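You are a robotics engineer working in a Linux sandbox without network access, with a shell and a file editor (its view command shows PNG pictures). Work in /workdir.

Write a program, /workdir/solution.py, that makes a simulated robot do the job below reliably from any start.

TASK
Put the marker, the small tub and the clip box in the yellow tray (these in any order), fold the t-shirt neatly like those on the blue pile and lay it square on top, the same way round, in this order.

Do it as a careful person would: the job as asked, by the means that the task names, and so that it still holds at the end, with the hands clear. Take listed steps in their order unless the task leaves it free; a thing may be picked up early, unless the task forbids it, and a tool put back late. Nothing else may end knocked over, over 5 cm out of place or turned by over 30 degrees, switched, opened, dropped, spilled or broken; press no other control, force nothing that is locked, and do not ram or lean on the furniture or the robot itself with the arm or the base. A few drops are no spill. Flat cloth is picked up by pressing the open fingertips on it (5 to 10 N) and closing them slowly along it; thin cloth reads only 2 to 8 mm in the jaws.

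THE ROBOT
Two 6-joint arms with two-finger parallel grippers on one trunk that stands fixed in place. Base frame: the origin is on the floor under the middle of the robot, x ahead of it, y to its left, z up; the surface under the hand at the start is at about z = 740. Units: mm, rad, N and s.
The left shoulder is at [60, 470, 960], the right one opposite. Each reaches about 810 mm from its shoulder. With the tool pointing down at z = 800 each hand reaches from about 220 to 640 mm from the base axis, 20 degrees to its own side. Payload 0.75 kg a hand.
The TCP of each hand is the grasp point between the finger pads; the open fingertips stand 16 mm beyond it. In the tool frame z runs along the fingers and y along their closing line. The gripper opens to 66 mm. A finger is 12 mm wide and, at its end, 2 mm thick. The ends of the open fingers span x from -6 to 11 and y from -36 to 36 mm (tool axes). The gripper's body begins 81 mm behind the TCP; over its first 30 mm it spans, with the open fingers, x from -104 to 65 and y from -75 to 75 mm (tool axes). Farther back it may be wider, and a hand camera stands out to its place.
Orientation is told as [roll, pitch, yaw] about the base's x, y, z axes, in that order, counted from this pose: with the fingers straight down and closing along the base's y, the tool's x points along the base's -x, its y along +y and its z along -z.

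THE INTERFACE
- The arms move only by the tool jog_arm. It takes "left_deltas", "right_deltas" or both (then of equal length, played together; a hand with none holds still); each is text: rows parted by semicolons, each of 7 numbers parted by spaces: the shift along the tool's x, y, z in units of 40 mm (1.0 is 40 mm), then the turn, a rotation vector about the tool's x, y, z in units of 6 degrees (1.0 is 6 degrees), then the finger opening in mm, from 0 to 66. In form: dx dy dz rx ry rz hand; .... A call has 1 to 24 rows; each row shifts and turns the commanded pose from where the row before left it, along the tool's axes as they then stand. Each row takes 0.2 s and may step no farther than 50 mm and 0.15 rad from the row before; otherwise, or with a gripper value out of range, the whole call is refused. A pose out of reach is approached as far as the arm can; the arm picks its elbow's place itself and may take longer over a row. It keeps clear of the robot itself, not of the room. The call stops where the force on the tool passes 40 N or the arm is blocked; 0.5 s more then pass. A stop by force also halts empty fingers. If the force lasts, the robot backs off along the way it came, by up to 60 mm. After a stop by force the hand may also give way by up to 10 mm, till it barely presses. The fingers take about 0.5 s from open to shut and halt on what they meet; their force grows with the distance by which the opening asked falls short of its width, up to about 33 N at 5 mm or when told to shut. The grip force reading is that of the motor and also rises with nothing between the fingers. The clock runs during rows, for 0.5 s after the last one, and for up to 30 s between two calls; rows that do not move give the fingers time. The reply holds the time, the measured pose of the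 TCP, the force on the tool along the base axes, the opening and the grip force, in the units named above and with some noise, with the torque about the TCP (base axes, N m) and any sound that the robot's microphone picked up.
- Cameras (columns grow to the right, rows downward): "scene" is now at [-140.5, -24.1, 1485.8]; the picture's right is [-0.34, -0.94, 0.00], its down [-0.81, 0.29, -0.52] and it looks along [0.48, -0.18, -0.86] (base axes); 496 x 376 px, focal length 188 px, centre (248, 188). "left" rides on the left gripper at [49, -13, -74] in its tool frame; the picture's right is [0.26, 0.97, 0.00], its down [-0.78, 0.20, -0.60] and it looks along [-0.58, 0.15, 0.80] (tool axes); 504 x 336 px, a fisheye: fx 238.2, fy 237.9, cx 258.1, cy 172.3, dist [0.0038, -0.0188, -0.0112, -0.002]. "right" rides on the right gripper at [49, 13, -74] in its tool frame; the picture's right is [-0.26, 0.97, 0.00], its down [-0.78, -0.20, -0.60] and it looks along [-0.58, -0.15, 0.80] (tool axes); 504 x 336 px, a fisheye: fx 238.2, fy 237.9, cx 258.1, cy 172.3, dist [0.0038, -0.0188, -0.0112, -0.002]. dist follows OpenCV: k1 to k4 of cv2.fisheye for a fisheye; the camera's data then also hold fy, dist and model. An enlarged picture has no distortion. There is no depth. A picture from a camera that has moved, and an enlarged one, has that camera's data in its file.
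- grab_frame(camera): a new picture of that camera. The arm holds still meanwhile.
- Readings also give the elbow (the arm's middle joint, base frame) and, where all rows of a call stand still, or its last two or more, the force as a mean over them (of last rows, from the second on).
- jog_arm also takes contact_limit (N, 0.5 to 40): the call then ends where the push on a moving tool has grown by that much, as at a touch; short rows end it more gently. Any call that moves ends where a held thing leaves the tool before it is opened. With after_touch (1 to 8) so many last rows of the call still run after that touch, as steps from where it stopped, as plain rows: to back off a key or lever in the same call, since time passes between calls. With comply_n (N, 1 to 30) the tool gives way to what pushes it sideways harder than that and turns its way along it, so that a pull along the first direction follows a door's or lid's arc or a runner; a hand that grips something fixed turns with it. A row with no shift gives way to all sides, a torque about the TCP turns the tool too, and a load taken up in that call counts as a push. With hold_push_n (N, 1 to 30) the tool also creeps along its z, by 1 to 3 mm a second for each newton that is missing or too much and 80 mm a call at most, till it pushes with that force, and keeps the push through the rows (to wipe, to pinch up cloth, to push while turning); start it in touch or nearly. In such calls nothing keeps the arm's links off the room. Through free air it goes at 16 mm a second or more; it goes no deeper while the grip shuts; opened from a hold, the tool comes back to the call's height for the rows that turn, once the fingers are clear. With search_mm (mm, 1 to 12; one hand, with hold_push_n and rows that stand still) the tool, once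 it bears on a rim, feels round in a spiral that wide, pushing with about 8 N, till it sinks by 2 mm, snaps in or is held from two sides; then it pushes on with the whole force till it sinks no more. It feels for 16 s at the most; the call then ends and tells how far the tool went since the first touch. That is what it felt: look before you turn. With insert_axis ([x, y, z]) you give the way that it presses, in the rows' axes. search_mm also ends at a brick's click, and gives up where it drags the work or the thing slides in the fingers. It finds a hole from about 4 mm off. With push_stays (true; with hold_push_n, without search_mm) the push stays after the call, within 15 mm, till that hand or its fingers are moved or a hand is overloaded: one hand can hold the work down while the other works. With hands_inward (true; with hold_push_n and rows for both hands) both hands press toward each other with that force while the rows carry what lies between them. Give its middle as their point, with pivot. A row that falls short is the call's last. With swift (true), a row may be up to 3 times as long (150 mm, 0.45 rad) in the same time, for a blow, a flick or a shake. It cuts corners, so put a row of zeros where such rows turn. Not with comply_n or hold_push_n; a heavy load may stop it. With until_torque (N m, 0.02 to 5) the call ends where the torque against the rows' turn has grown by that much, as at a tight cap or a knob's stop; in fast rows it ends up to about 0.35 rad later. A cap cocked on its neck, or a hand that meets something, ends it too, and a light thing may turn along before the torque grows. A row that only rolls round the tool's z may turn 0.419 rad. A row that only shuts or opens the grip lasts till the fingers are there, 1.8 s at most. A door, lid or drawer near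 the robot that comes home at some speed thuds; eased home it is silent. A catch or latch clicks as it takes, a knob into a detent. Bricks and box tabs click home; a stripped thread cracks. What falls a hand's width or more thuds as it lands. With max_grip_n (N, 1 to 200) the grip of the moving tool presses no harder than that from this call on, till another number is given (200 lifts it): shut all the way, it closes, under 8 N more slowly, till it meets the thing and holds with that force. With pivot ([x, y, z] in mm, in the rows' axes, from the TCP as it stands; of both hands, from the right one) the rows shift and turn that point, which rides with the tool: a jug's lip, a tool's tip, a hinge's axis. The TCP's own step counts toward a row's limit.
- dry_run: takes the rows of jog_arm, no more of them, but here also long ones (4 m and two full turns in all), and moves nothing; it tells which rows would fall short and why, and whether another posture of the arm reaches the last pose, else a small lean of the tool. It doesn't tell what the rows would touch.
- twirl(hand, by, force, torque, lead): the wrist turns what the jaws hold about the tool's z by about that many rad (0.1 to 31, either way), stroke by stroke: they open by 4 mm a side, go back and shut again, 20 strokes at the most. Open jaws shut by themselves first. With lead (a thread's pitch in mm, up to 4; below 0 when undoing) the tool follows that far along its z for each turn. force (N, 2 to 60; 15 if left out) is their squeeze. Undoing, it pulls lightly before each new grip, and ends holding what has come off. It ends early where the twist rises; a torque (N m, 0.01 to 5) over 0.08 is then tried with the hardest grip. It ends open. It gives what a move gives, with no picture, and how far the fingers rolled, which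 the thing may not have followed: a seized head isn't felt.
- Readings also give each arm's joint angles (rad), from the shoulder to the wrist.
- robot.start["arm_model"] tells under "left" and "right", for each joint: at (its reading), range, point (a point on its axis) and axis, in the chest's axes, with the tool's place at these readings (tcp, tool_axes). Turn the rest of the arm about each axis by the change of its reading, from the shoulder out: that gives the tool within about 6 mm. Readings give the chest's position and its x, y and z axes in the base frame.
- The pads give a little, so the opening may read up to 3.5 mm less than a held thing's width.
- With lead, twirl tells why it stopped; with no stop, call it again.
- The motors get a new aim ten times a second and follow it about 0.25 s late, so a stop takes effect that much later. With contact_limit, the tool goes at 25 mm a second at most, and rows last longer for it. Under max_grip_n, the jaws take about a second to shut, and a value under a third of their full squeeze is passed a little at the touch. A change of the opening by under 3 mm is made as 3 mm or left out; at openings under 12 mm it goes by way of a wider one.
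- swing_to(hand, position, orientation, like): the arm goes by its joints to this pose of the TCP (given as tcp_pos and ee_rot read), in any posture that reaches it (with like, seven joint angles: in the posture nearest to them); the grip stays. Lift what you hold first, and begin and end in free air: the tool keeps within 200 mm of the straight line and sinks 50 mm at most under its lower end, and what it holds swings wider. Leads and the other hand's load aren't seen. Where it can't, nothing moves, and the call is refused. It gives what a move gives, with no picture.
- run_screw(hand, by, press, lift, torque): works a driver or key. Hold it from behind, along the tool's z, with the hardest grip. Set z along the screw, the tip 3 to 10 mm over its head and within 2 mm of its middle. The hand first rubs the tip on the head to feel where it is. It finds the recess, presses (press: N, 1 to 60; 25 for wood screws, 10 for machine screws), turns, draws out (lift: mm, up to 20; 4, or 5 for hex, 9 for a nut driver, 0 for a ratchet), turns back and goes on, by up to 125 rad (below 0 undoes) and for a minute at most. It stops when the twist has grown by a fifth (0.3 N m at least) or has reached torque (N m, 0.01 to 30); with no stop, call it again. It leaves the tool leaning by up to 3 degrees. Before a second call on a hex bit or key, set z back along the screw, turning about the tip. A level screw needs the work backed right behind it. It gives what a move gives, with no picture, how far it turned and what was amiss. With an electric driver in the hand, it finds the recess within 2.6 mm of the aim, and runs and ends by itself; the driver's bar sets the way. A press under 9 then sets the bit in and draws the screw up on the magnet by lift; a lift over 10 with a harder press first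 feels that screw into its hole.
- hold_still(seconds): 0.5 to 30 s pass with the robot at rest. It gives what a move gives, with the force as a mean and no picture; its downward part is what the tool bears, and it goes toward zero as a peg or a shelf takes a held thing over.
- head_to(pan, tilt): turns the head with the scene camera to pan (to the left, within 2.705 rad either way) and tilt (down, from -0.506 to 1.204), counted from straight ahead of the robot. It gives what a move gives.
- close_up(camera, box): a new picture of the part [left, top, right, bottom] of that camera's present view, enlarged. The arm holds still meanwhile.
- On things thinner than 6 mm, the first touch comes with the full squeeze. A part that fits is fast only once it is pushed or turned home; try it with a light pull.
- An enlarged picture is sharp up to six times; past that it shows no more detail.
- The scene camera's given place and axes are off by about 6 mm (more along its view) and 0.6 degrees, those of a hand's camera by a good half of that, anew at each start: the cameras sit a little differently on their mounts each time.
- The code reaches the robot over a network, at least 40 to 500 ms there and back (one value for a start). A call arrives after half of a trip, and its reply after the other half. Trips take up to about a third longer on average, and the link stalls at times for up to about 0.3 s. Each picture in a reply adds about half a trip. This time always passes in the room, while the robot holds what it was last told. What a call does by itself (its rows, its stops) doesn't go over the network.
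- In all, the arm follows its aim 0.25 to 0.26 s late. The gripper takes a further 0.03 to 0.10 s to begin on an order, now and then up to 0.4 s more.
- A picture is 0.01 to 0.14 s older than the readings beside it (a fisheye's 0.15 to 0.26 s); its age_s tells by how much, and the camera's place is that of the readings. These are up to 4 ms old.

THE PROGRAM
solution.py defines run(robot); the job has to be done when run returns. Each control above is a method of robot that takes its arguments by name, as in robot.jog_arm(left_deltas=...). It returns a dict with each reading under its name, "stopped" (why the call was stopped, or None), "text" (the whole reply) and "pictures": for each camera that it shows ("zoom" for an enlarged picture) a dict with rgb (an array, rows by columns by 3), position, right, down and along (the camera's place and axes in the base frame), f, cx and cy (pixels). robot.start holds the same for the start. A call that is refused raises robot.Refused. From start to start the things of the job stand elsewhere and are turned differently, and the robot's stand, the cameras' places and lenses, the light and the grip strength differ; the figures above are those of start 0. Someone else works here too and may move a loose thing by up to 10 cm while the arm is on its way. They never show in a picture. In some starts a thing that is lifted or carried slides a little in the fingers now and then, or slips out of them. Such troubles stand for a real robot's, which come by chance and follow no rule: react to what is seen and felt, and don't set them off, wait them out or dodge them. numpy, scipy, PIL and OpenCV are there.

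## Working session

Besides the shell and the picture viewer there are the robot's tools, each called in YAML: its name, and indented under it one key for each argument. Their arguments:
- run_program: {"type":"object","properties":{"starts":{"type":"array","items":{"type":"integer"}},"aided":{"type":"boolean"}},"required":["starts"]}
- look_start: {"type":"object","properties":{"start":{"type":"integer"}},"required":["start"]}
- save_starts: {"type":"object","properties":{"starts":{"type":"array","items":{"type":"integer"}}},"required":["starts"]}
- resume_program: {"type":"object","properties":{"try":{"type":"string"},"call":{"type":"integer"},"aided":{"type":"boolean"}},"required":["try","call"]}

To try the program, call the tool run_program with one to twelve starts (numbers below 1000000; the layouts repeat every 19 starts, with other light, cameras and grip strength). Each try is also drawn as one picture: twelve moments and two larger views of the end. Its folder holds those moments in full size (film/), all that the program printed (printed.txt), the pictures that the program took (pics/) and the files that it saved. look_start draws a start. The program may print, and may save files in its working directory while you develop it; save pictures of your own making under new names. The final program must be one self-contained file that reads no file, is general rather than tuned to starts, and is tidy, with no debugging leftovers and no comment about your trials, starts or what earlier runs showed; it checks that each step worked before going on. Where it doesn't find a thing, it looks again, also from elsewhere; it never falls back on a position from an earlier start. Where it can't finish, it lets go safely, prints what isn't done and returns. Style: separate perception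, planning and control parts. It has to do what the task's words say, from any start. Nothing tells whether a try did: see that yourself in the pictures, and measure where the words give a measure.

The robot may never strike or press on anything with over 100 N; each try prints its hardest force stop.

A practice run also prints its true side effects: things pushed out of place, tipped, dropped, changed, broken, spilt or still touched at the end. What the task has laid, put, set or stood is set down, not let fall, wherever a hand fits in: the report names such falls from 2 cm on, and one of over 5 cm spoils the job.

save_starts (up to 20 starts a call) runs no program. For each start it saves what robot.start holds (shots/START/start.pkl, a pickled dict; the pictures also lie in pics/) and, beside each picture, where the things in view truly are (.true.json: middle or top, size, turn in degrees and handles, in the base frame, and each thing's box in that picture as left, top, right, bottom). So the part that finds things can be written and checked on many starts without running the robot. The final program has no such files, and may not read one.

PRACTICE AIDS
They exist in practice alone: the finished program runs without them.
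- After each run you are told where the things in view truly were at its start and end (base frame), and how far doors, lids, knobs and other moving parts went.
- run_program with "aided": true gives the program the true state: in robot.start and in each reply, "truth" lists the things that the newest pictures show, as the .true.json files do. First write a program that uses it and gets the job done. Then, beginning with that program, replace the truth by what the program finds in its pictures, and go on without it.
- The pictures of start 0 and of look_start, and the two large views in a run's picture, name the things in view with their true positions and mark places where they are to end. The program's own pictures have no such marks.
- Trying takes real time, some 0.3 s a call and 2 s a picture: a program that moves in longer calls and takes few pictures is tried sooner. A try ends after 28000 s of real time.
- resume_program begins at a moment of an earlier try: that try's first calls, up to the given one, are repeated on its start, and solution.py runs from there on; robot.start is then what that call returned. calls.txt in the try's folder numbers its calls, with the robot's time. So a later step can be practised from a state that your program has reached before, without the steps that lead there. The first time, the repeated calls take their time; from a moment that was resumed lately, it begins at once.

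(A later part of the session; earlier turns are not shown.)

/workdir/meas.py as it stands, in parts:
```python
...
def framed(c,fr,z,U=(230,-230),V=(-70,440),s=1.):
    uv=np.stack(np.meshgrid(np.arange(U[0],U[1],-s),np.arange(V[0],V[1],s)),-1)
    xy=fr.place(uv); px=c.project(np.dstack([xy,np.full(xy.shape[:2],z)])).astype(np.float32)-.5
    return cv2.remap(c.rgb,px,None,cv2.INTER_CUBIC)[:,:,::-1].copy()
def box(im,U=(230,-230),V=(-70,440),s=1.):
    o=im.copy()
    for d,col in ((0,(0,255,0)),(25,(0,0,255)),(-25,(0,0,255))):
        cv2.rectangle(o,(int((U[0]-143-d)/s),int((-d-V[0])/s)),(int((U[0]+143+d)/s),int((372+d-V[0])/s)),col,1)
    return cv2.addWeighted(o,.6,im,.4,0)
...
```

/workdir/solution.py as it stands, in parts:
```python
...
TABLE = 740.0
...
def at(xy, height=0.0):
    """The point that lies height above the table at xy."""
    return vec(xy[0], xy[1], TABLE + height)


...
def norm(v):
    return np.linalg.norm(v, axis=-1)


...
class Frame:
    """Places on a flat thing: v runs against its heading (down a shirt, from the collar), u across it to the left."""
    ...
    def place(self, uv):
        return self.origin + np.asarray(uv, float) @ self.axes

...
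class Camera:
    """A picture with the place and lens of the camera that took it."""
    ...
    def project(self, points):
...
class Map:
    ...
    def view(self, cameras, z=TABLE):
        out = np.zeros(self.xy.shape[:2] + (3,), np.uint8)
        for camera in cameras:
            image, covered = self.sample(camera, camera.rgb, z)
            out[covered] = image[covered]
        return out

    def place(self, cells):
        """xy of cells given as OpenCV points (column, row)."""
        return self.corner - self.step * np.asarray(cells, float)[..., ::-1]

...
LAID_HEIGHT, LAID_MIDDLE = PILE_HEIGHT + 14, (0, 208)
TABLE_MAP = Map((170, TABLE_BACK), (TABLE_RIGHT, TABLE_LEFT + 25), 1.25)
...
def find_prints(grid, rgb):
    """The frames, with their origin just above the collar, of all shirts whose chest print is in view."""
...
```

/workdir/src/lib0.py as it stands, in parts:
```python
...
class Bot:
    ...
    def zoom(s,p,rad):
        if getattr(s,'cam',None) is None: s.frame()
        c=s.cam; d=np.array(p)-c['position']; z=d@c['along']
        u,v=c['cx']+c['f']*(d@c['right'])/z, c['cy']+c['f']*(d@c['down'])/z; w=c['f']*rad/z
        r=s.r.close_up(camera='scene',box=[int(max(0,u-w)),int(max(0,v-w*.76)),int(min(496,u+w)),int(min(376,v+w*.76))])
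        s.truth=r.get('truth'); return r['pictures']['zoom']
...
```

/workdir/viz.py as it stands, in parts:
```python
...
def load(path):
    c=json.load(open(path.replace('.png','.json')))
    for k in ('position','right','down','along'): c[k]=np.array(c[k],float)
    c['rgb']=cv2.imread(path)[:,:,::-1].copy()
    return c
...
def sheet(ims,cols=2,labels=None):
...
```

View /workdir/tmp/a.png

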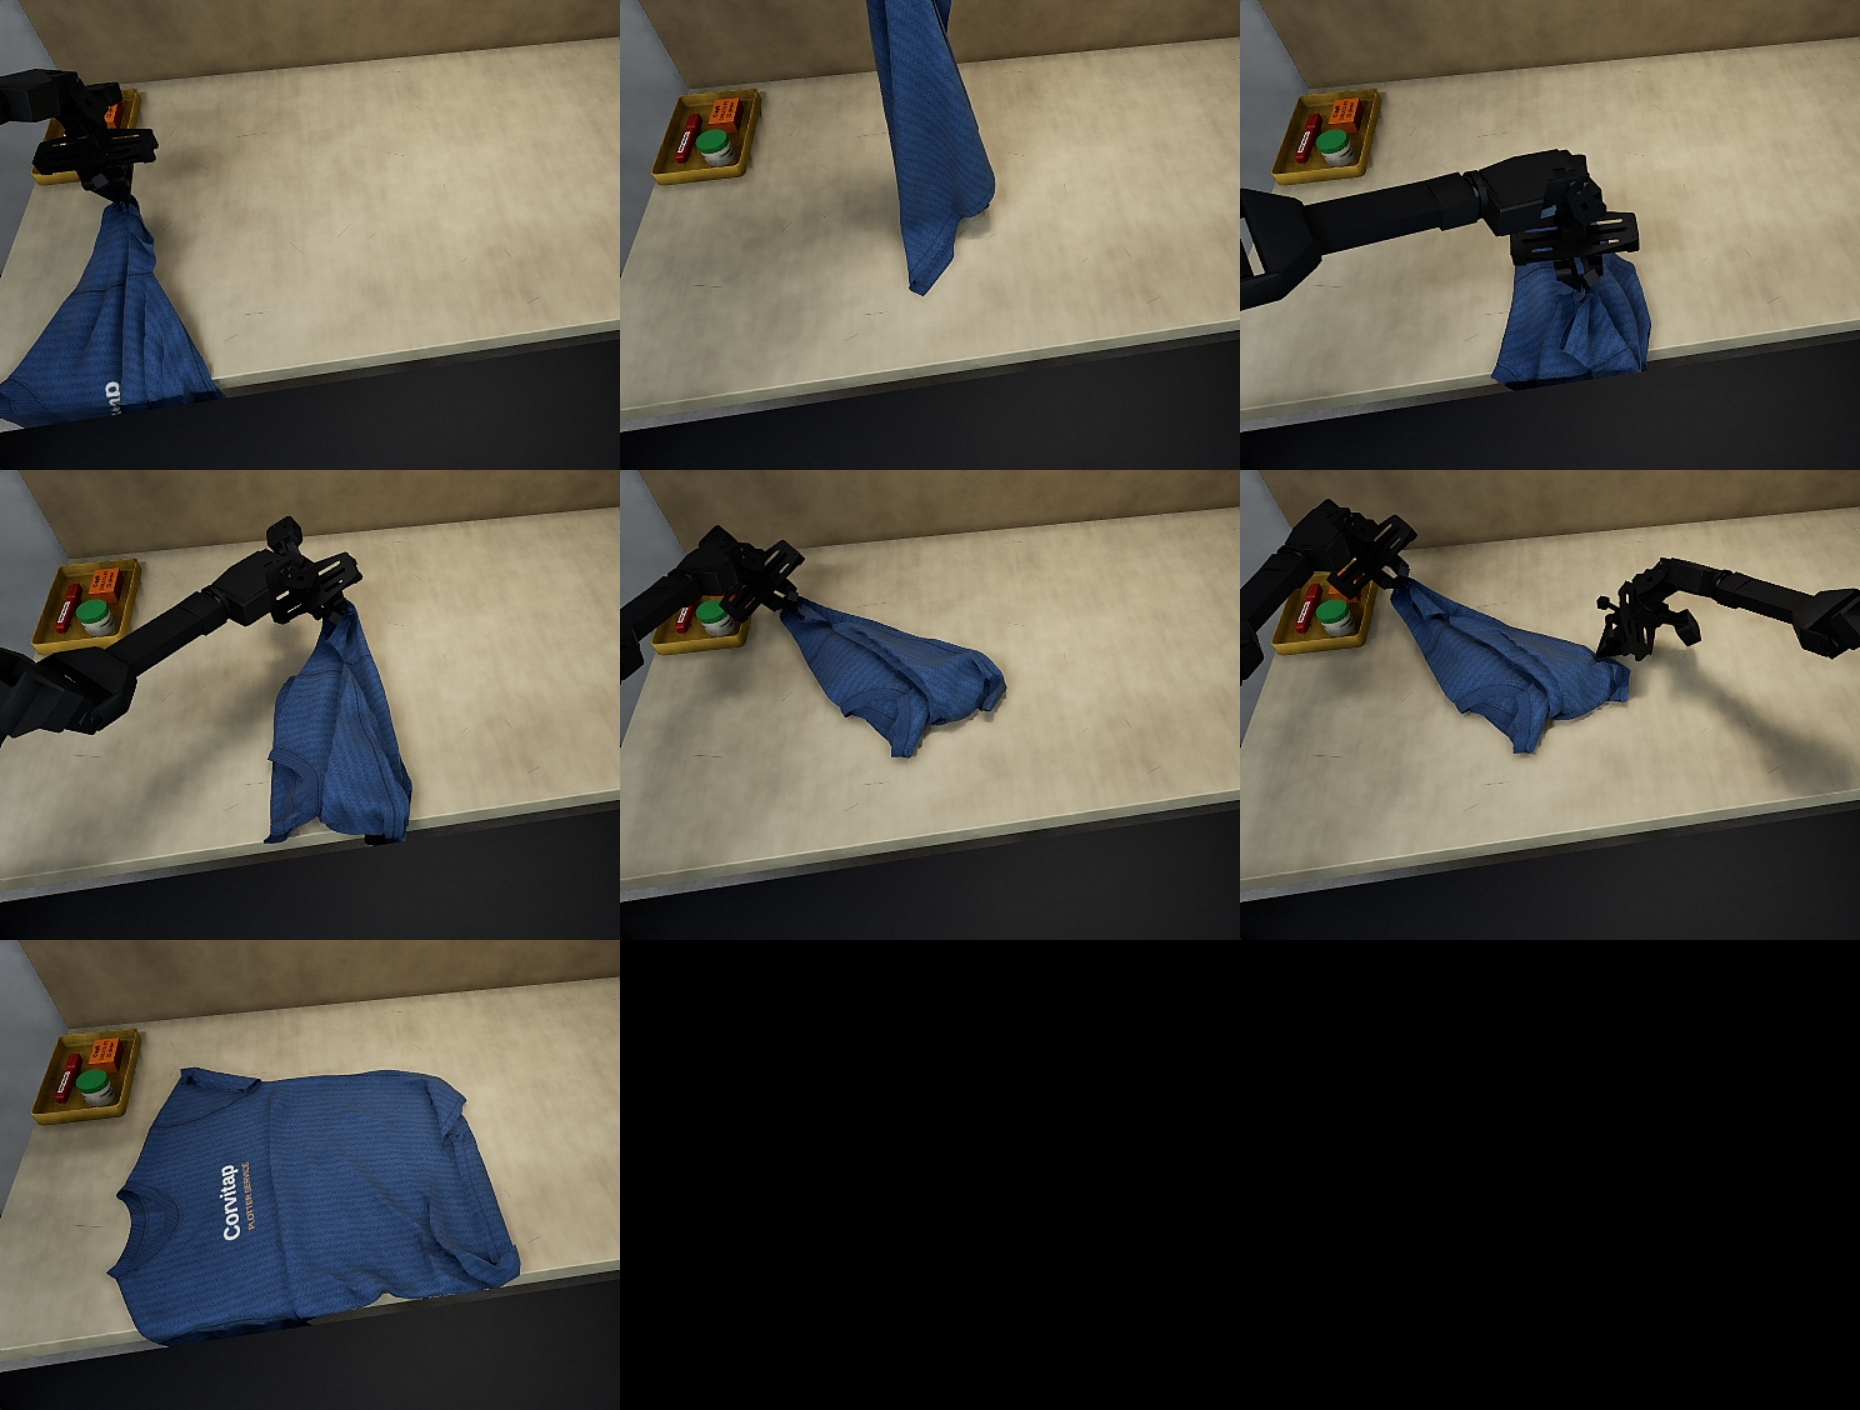

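```bash
cd /workdir; cp old/sol051.py solution.py; cmp solution.py runs/051_start178/solution.py && echo "identical to tested file"; cat > tmp/fin.py <<'E'
import sys; sys.path.insert(0,'.')
from meas import *
ims=[];lab=[]
for s in (167,168,169,170,171,172,174,175,176,177,178):
    fs=sorted(glob.glob(f'runs/051_start{s}/pics/*zoom.png'))
    best=None
    for f in fs[-22:]:
        c=Camera(load(f))
        ps=find_prints(TABLE_MAP,TABLE_MAP.view([c],TABLE+LAID_HEIGHT))
        if ps and ps[0].origin[1]<-600:
            p=c.project(at(ps[0].place((0,208)),LAID_HEIGHT)); d=np.linalg.norm(p-np.array(c.rgb.shape[1::-1])/2)
            if best is None or d<best[0]+30: best=(d,c,ps[0])
    _,c,p=best; fr=Frame(p.place((0,22)),p.angle)
    ims.append(box(framed(c,fr,792))); lab.append(str(s))
cv2.imwrite('tmp/b.png',sheet(ims,4,lab))
E
python3 tmp/fin.py; grep -n -i -E "start [0-9]|trial|debug|earlier run|open\(|pickle|truth|TODO" solution.py; grep -n "#" solution.py | grep -v -- "-----" | cut -c1-150; sed -n 1,24p solution.py
```

```text
identical to tested file
748:#
749:# The shirt is shaken out by a sleeve and a corner of its hem.  Lifted by a line across its middle and drawn over
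750:# the table's edge, it comes to lie with its lower half underneath.  Lifted once more, by a line along one side,
751:# it is laid on the pile to and fro, which puts both sides and sleeves underneath.  Both hands are needed for
752:# that, so the pile is drawn between them and pushed back afterwards.
947:    # readings
965:    # pictures
1005:    # motion
1184:    # hands out of the way, calibration
"""Puts three small things in a tray, folds a t-shirt and lays it on the pile.

Units are mm and degrees, in the base frame.  A hand's place is that of its fingertips.
"""
from contextlib import suppress
from dataclasses import dataclass, replace

import cv2
import numpy as np
from scipy import ndimage
from scipy.optimize import least_squares
from scipy.spatial.transform import Rotation
from scipy.stats import theilslopes

LEFT, RIGHT = HANDS = ('left', 'right')
SIDE = {LEFT: 1, RIGHT: -1}
TABLE = 740.0
TABLE_FRONT, TABLE_BACK, TABLE_LEFT, TABLE_RIGHT = 240.0, 930.0, 545.0, -1000.0
TABLE_COLOUR = (200, 195, 170)

UPPER_ARM, FOREARM, WRIST_TO_TCP, TCP_TO_TIP = 305.9, 300.0, 200.0, 16.0
UPPER_ARM_BEND = 0.1974
SHOULDER = {hand: np.array([60.0, 470.0 * SIDE[hand], 960.0]) for hand in HANDS}
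UP = np.array([0.0, 0.0, 1.0])
```

View /workdir/tmp/b.png

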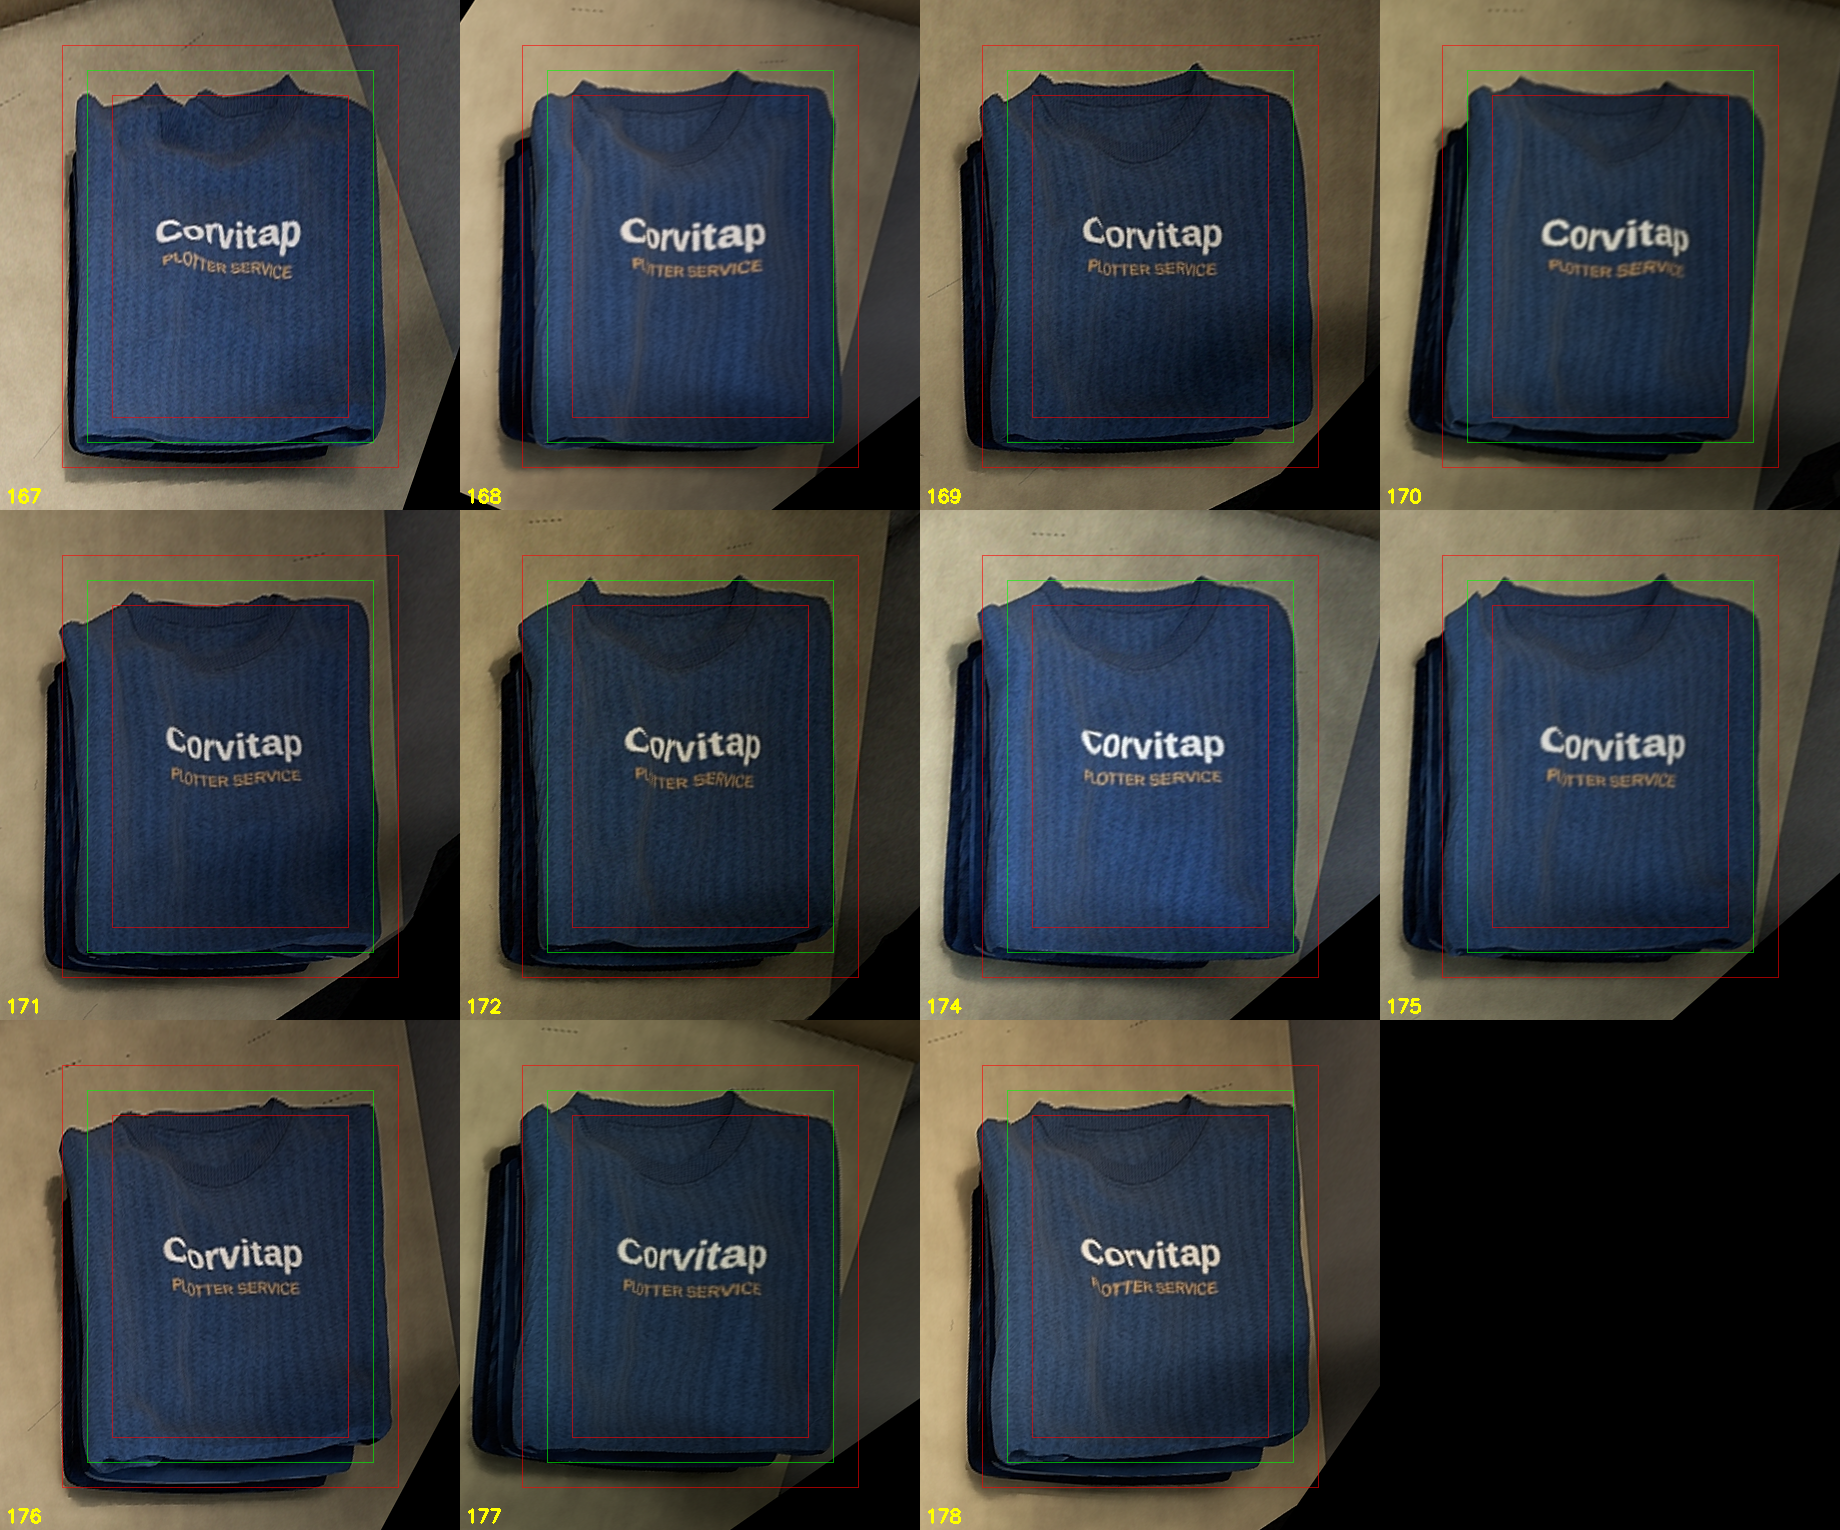

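View /workdir/runs/051_start172/film.png

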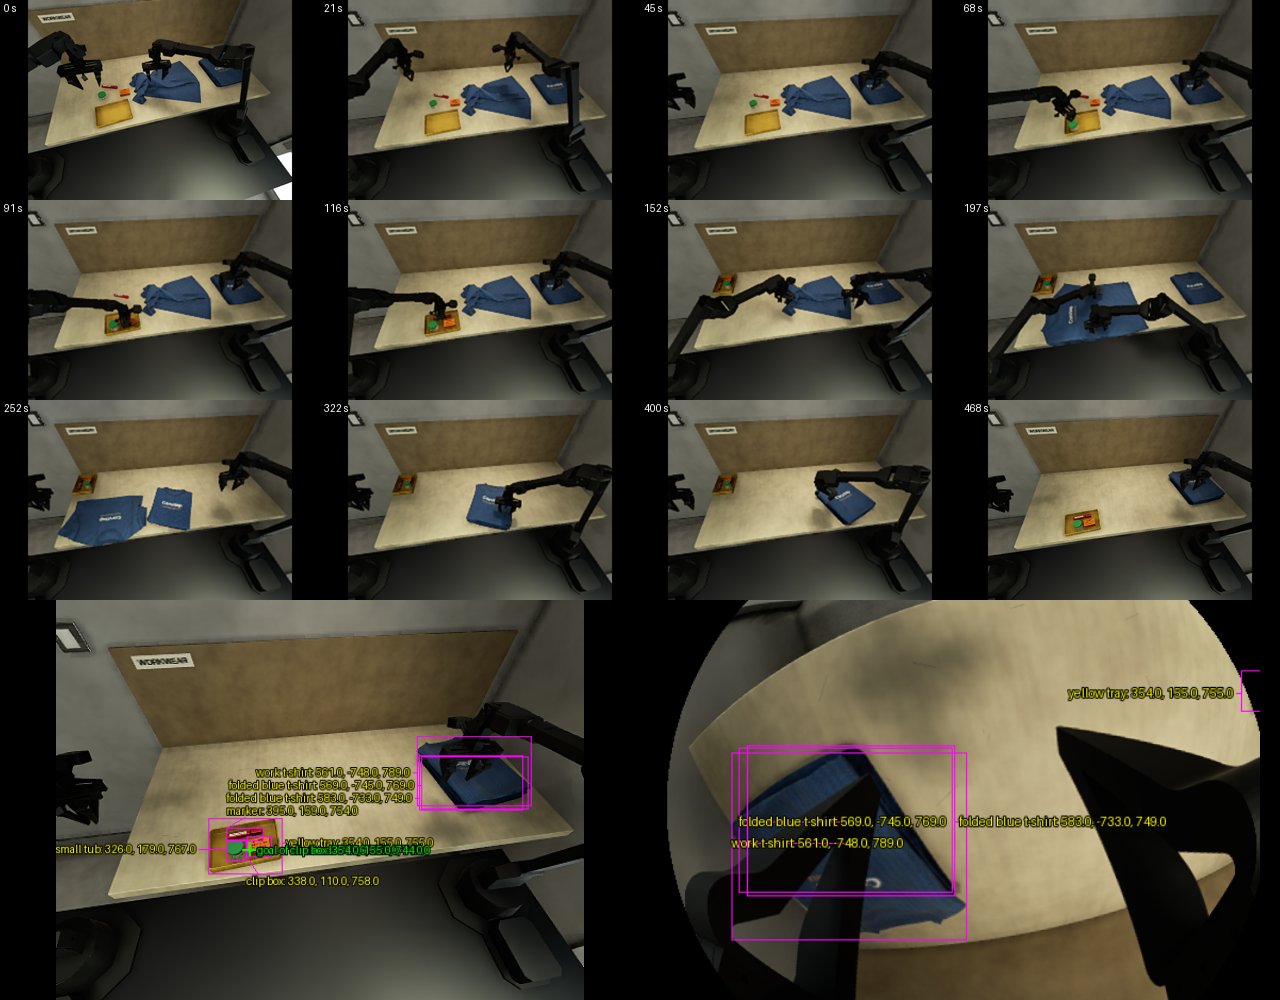

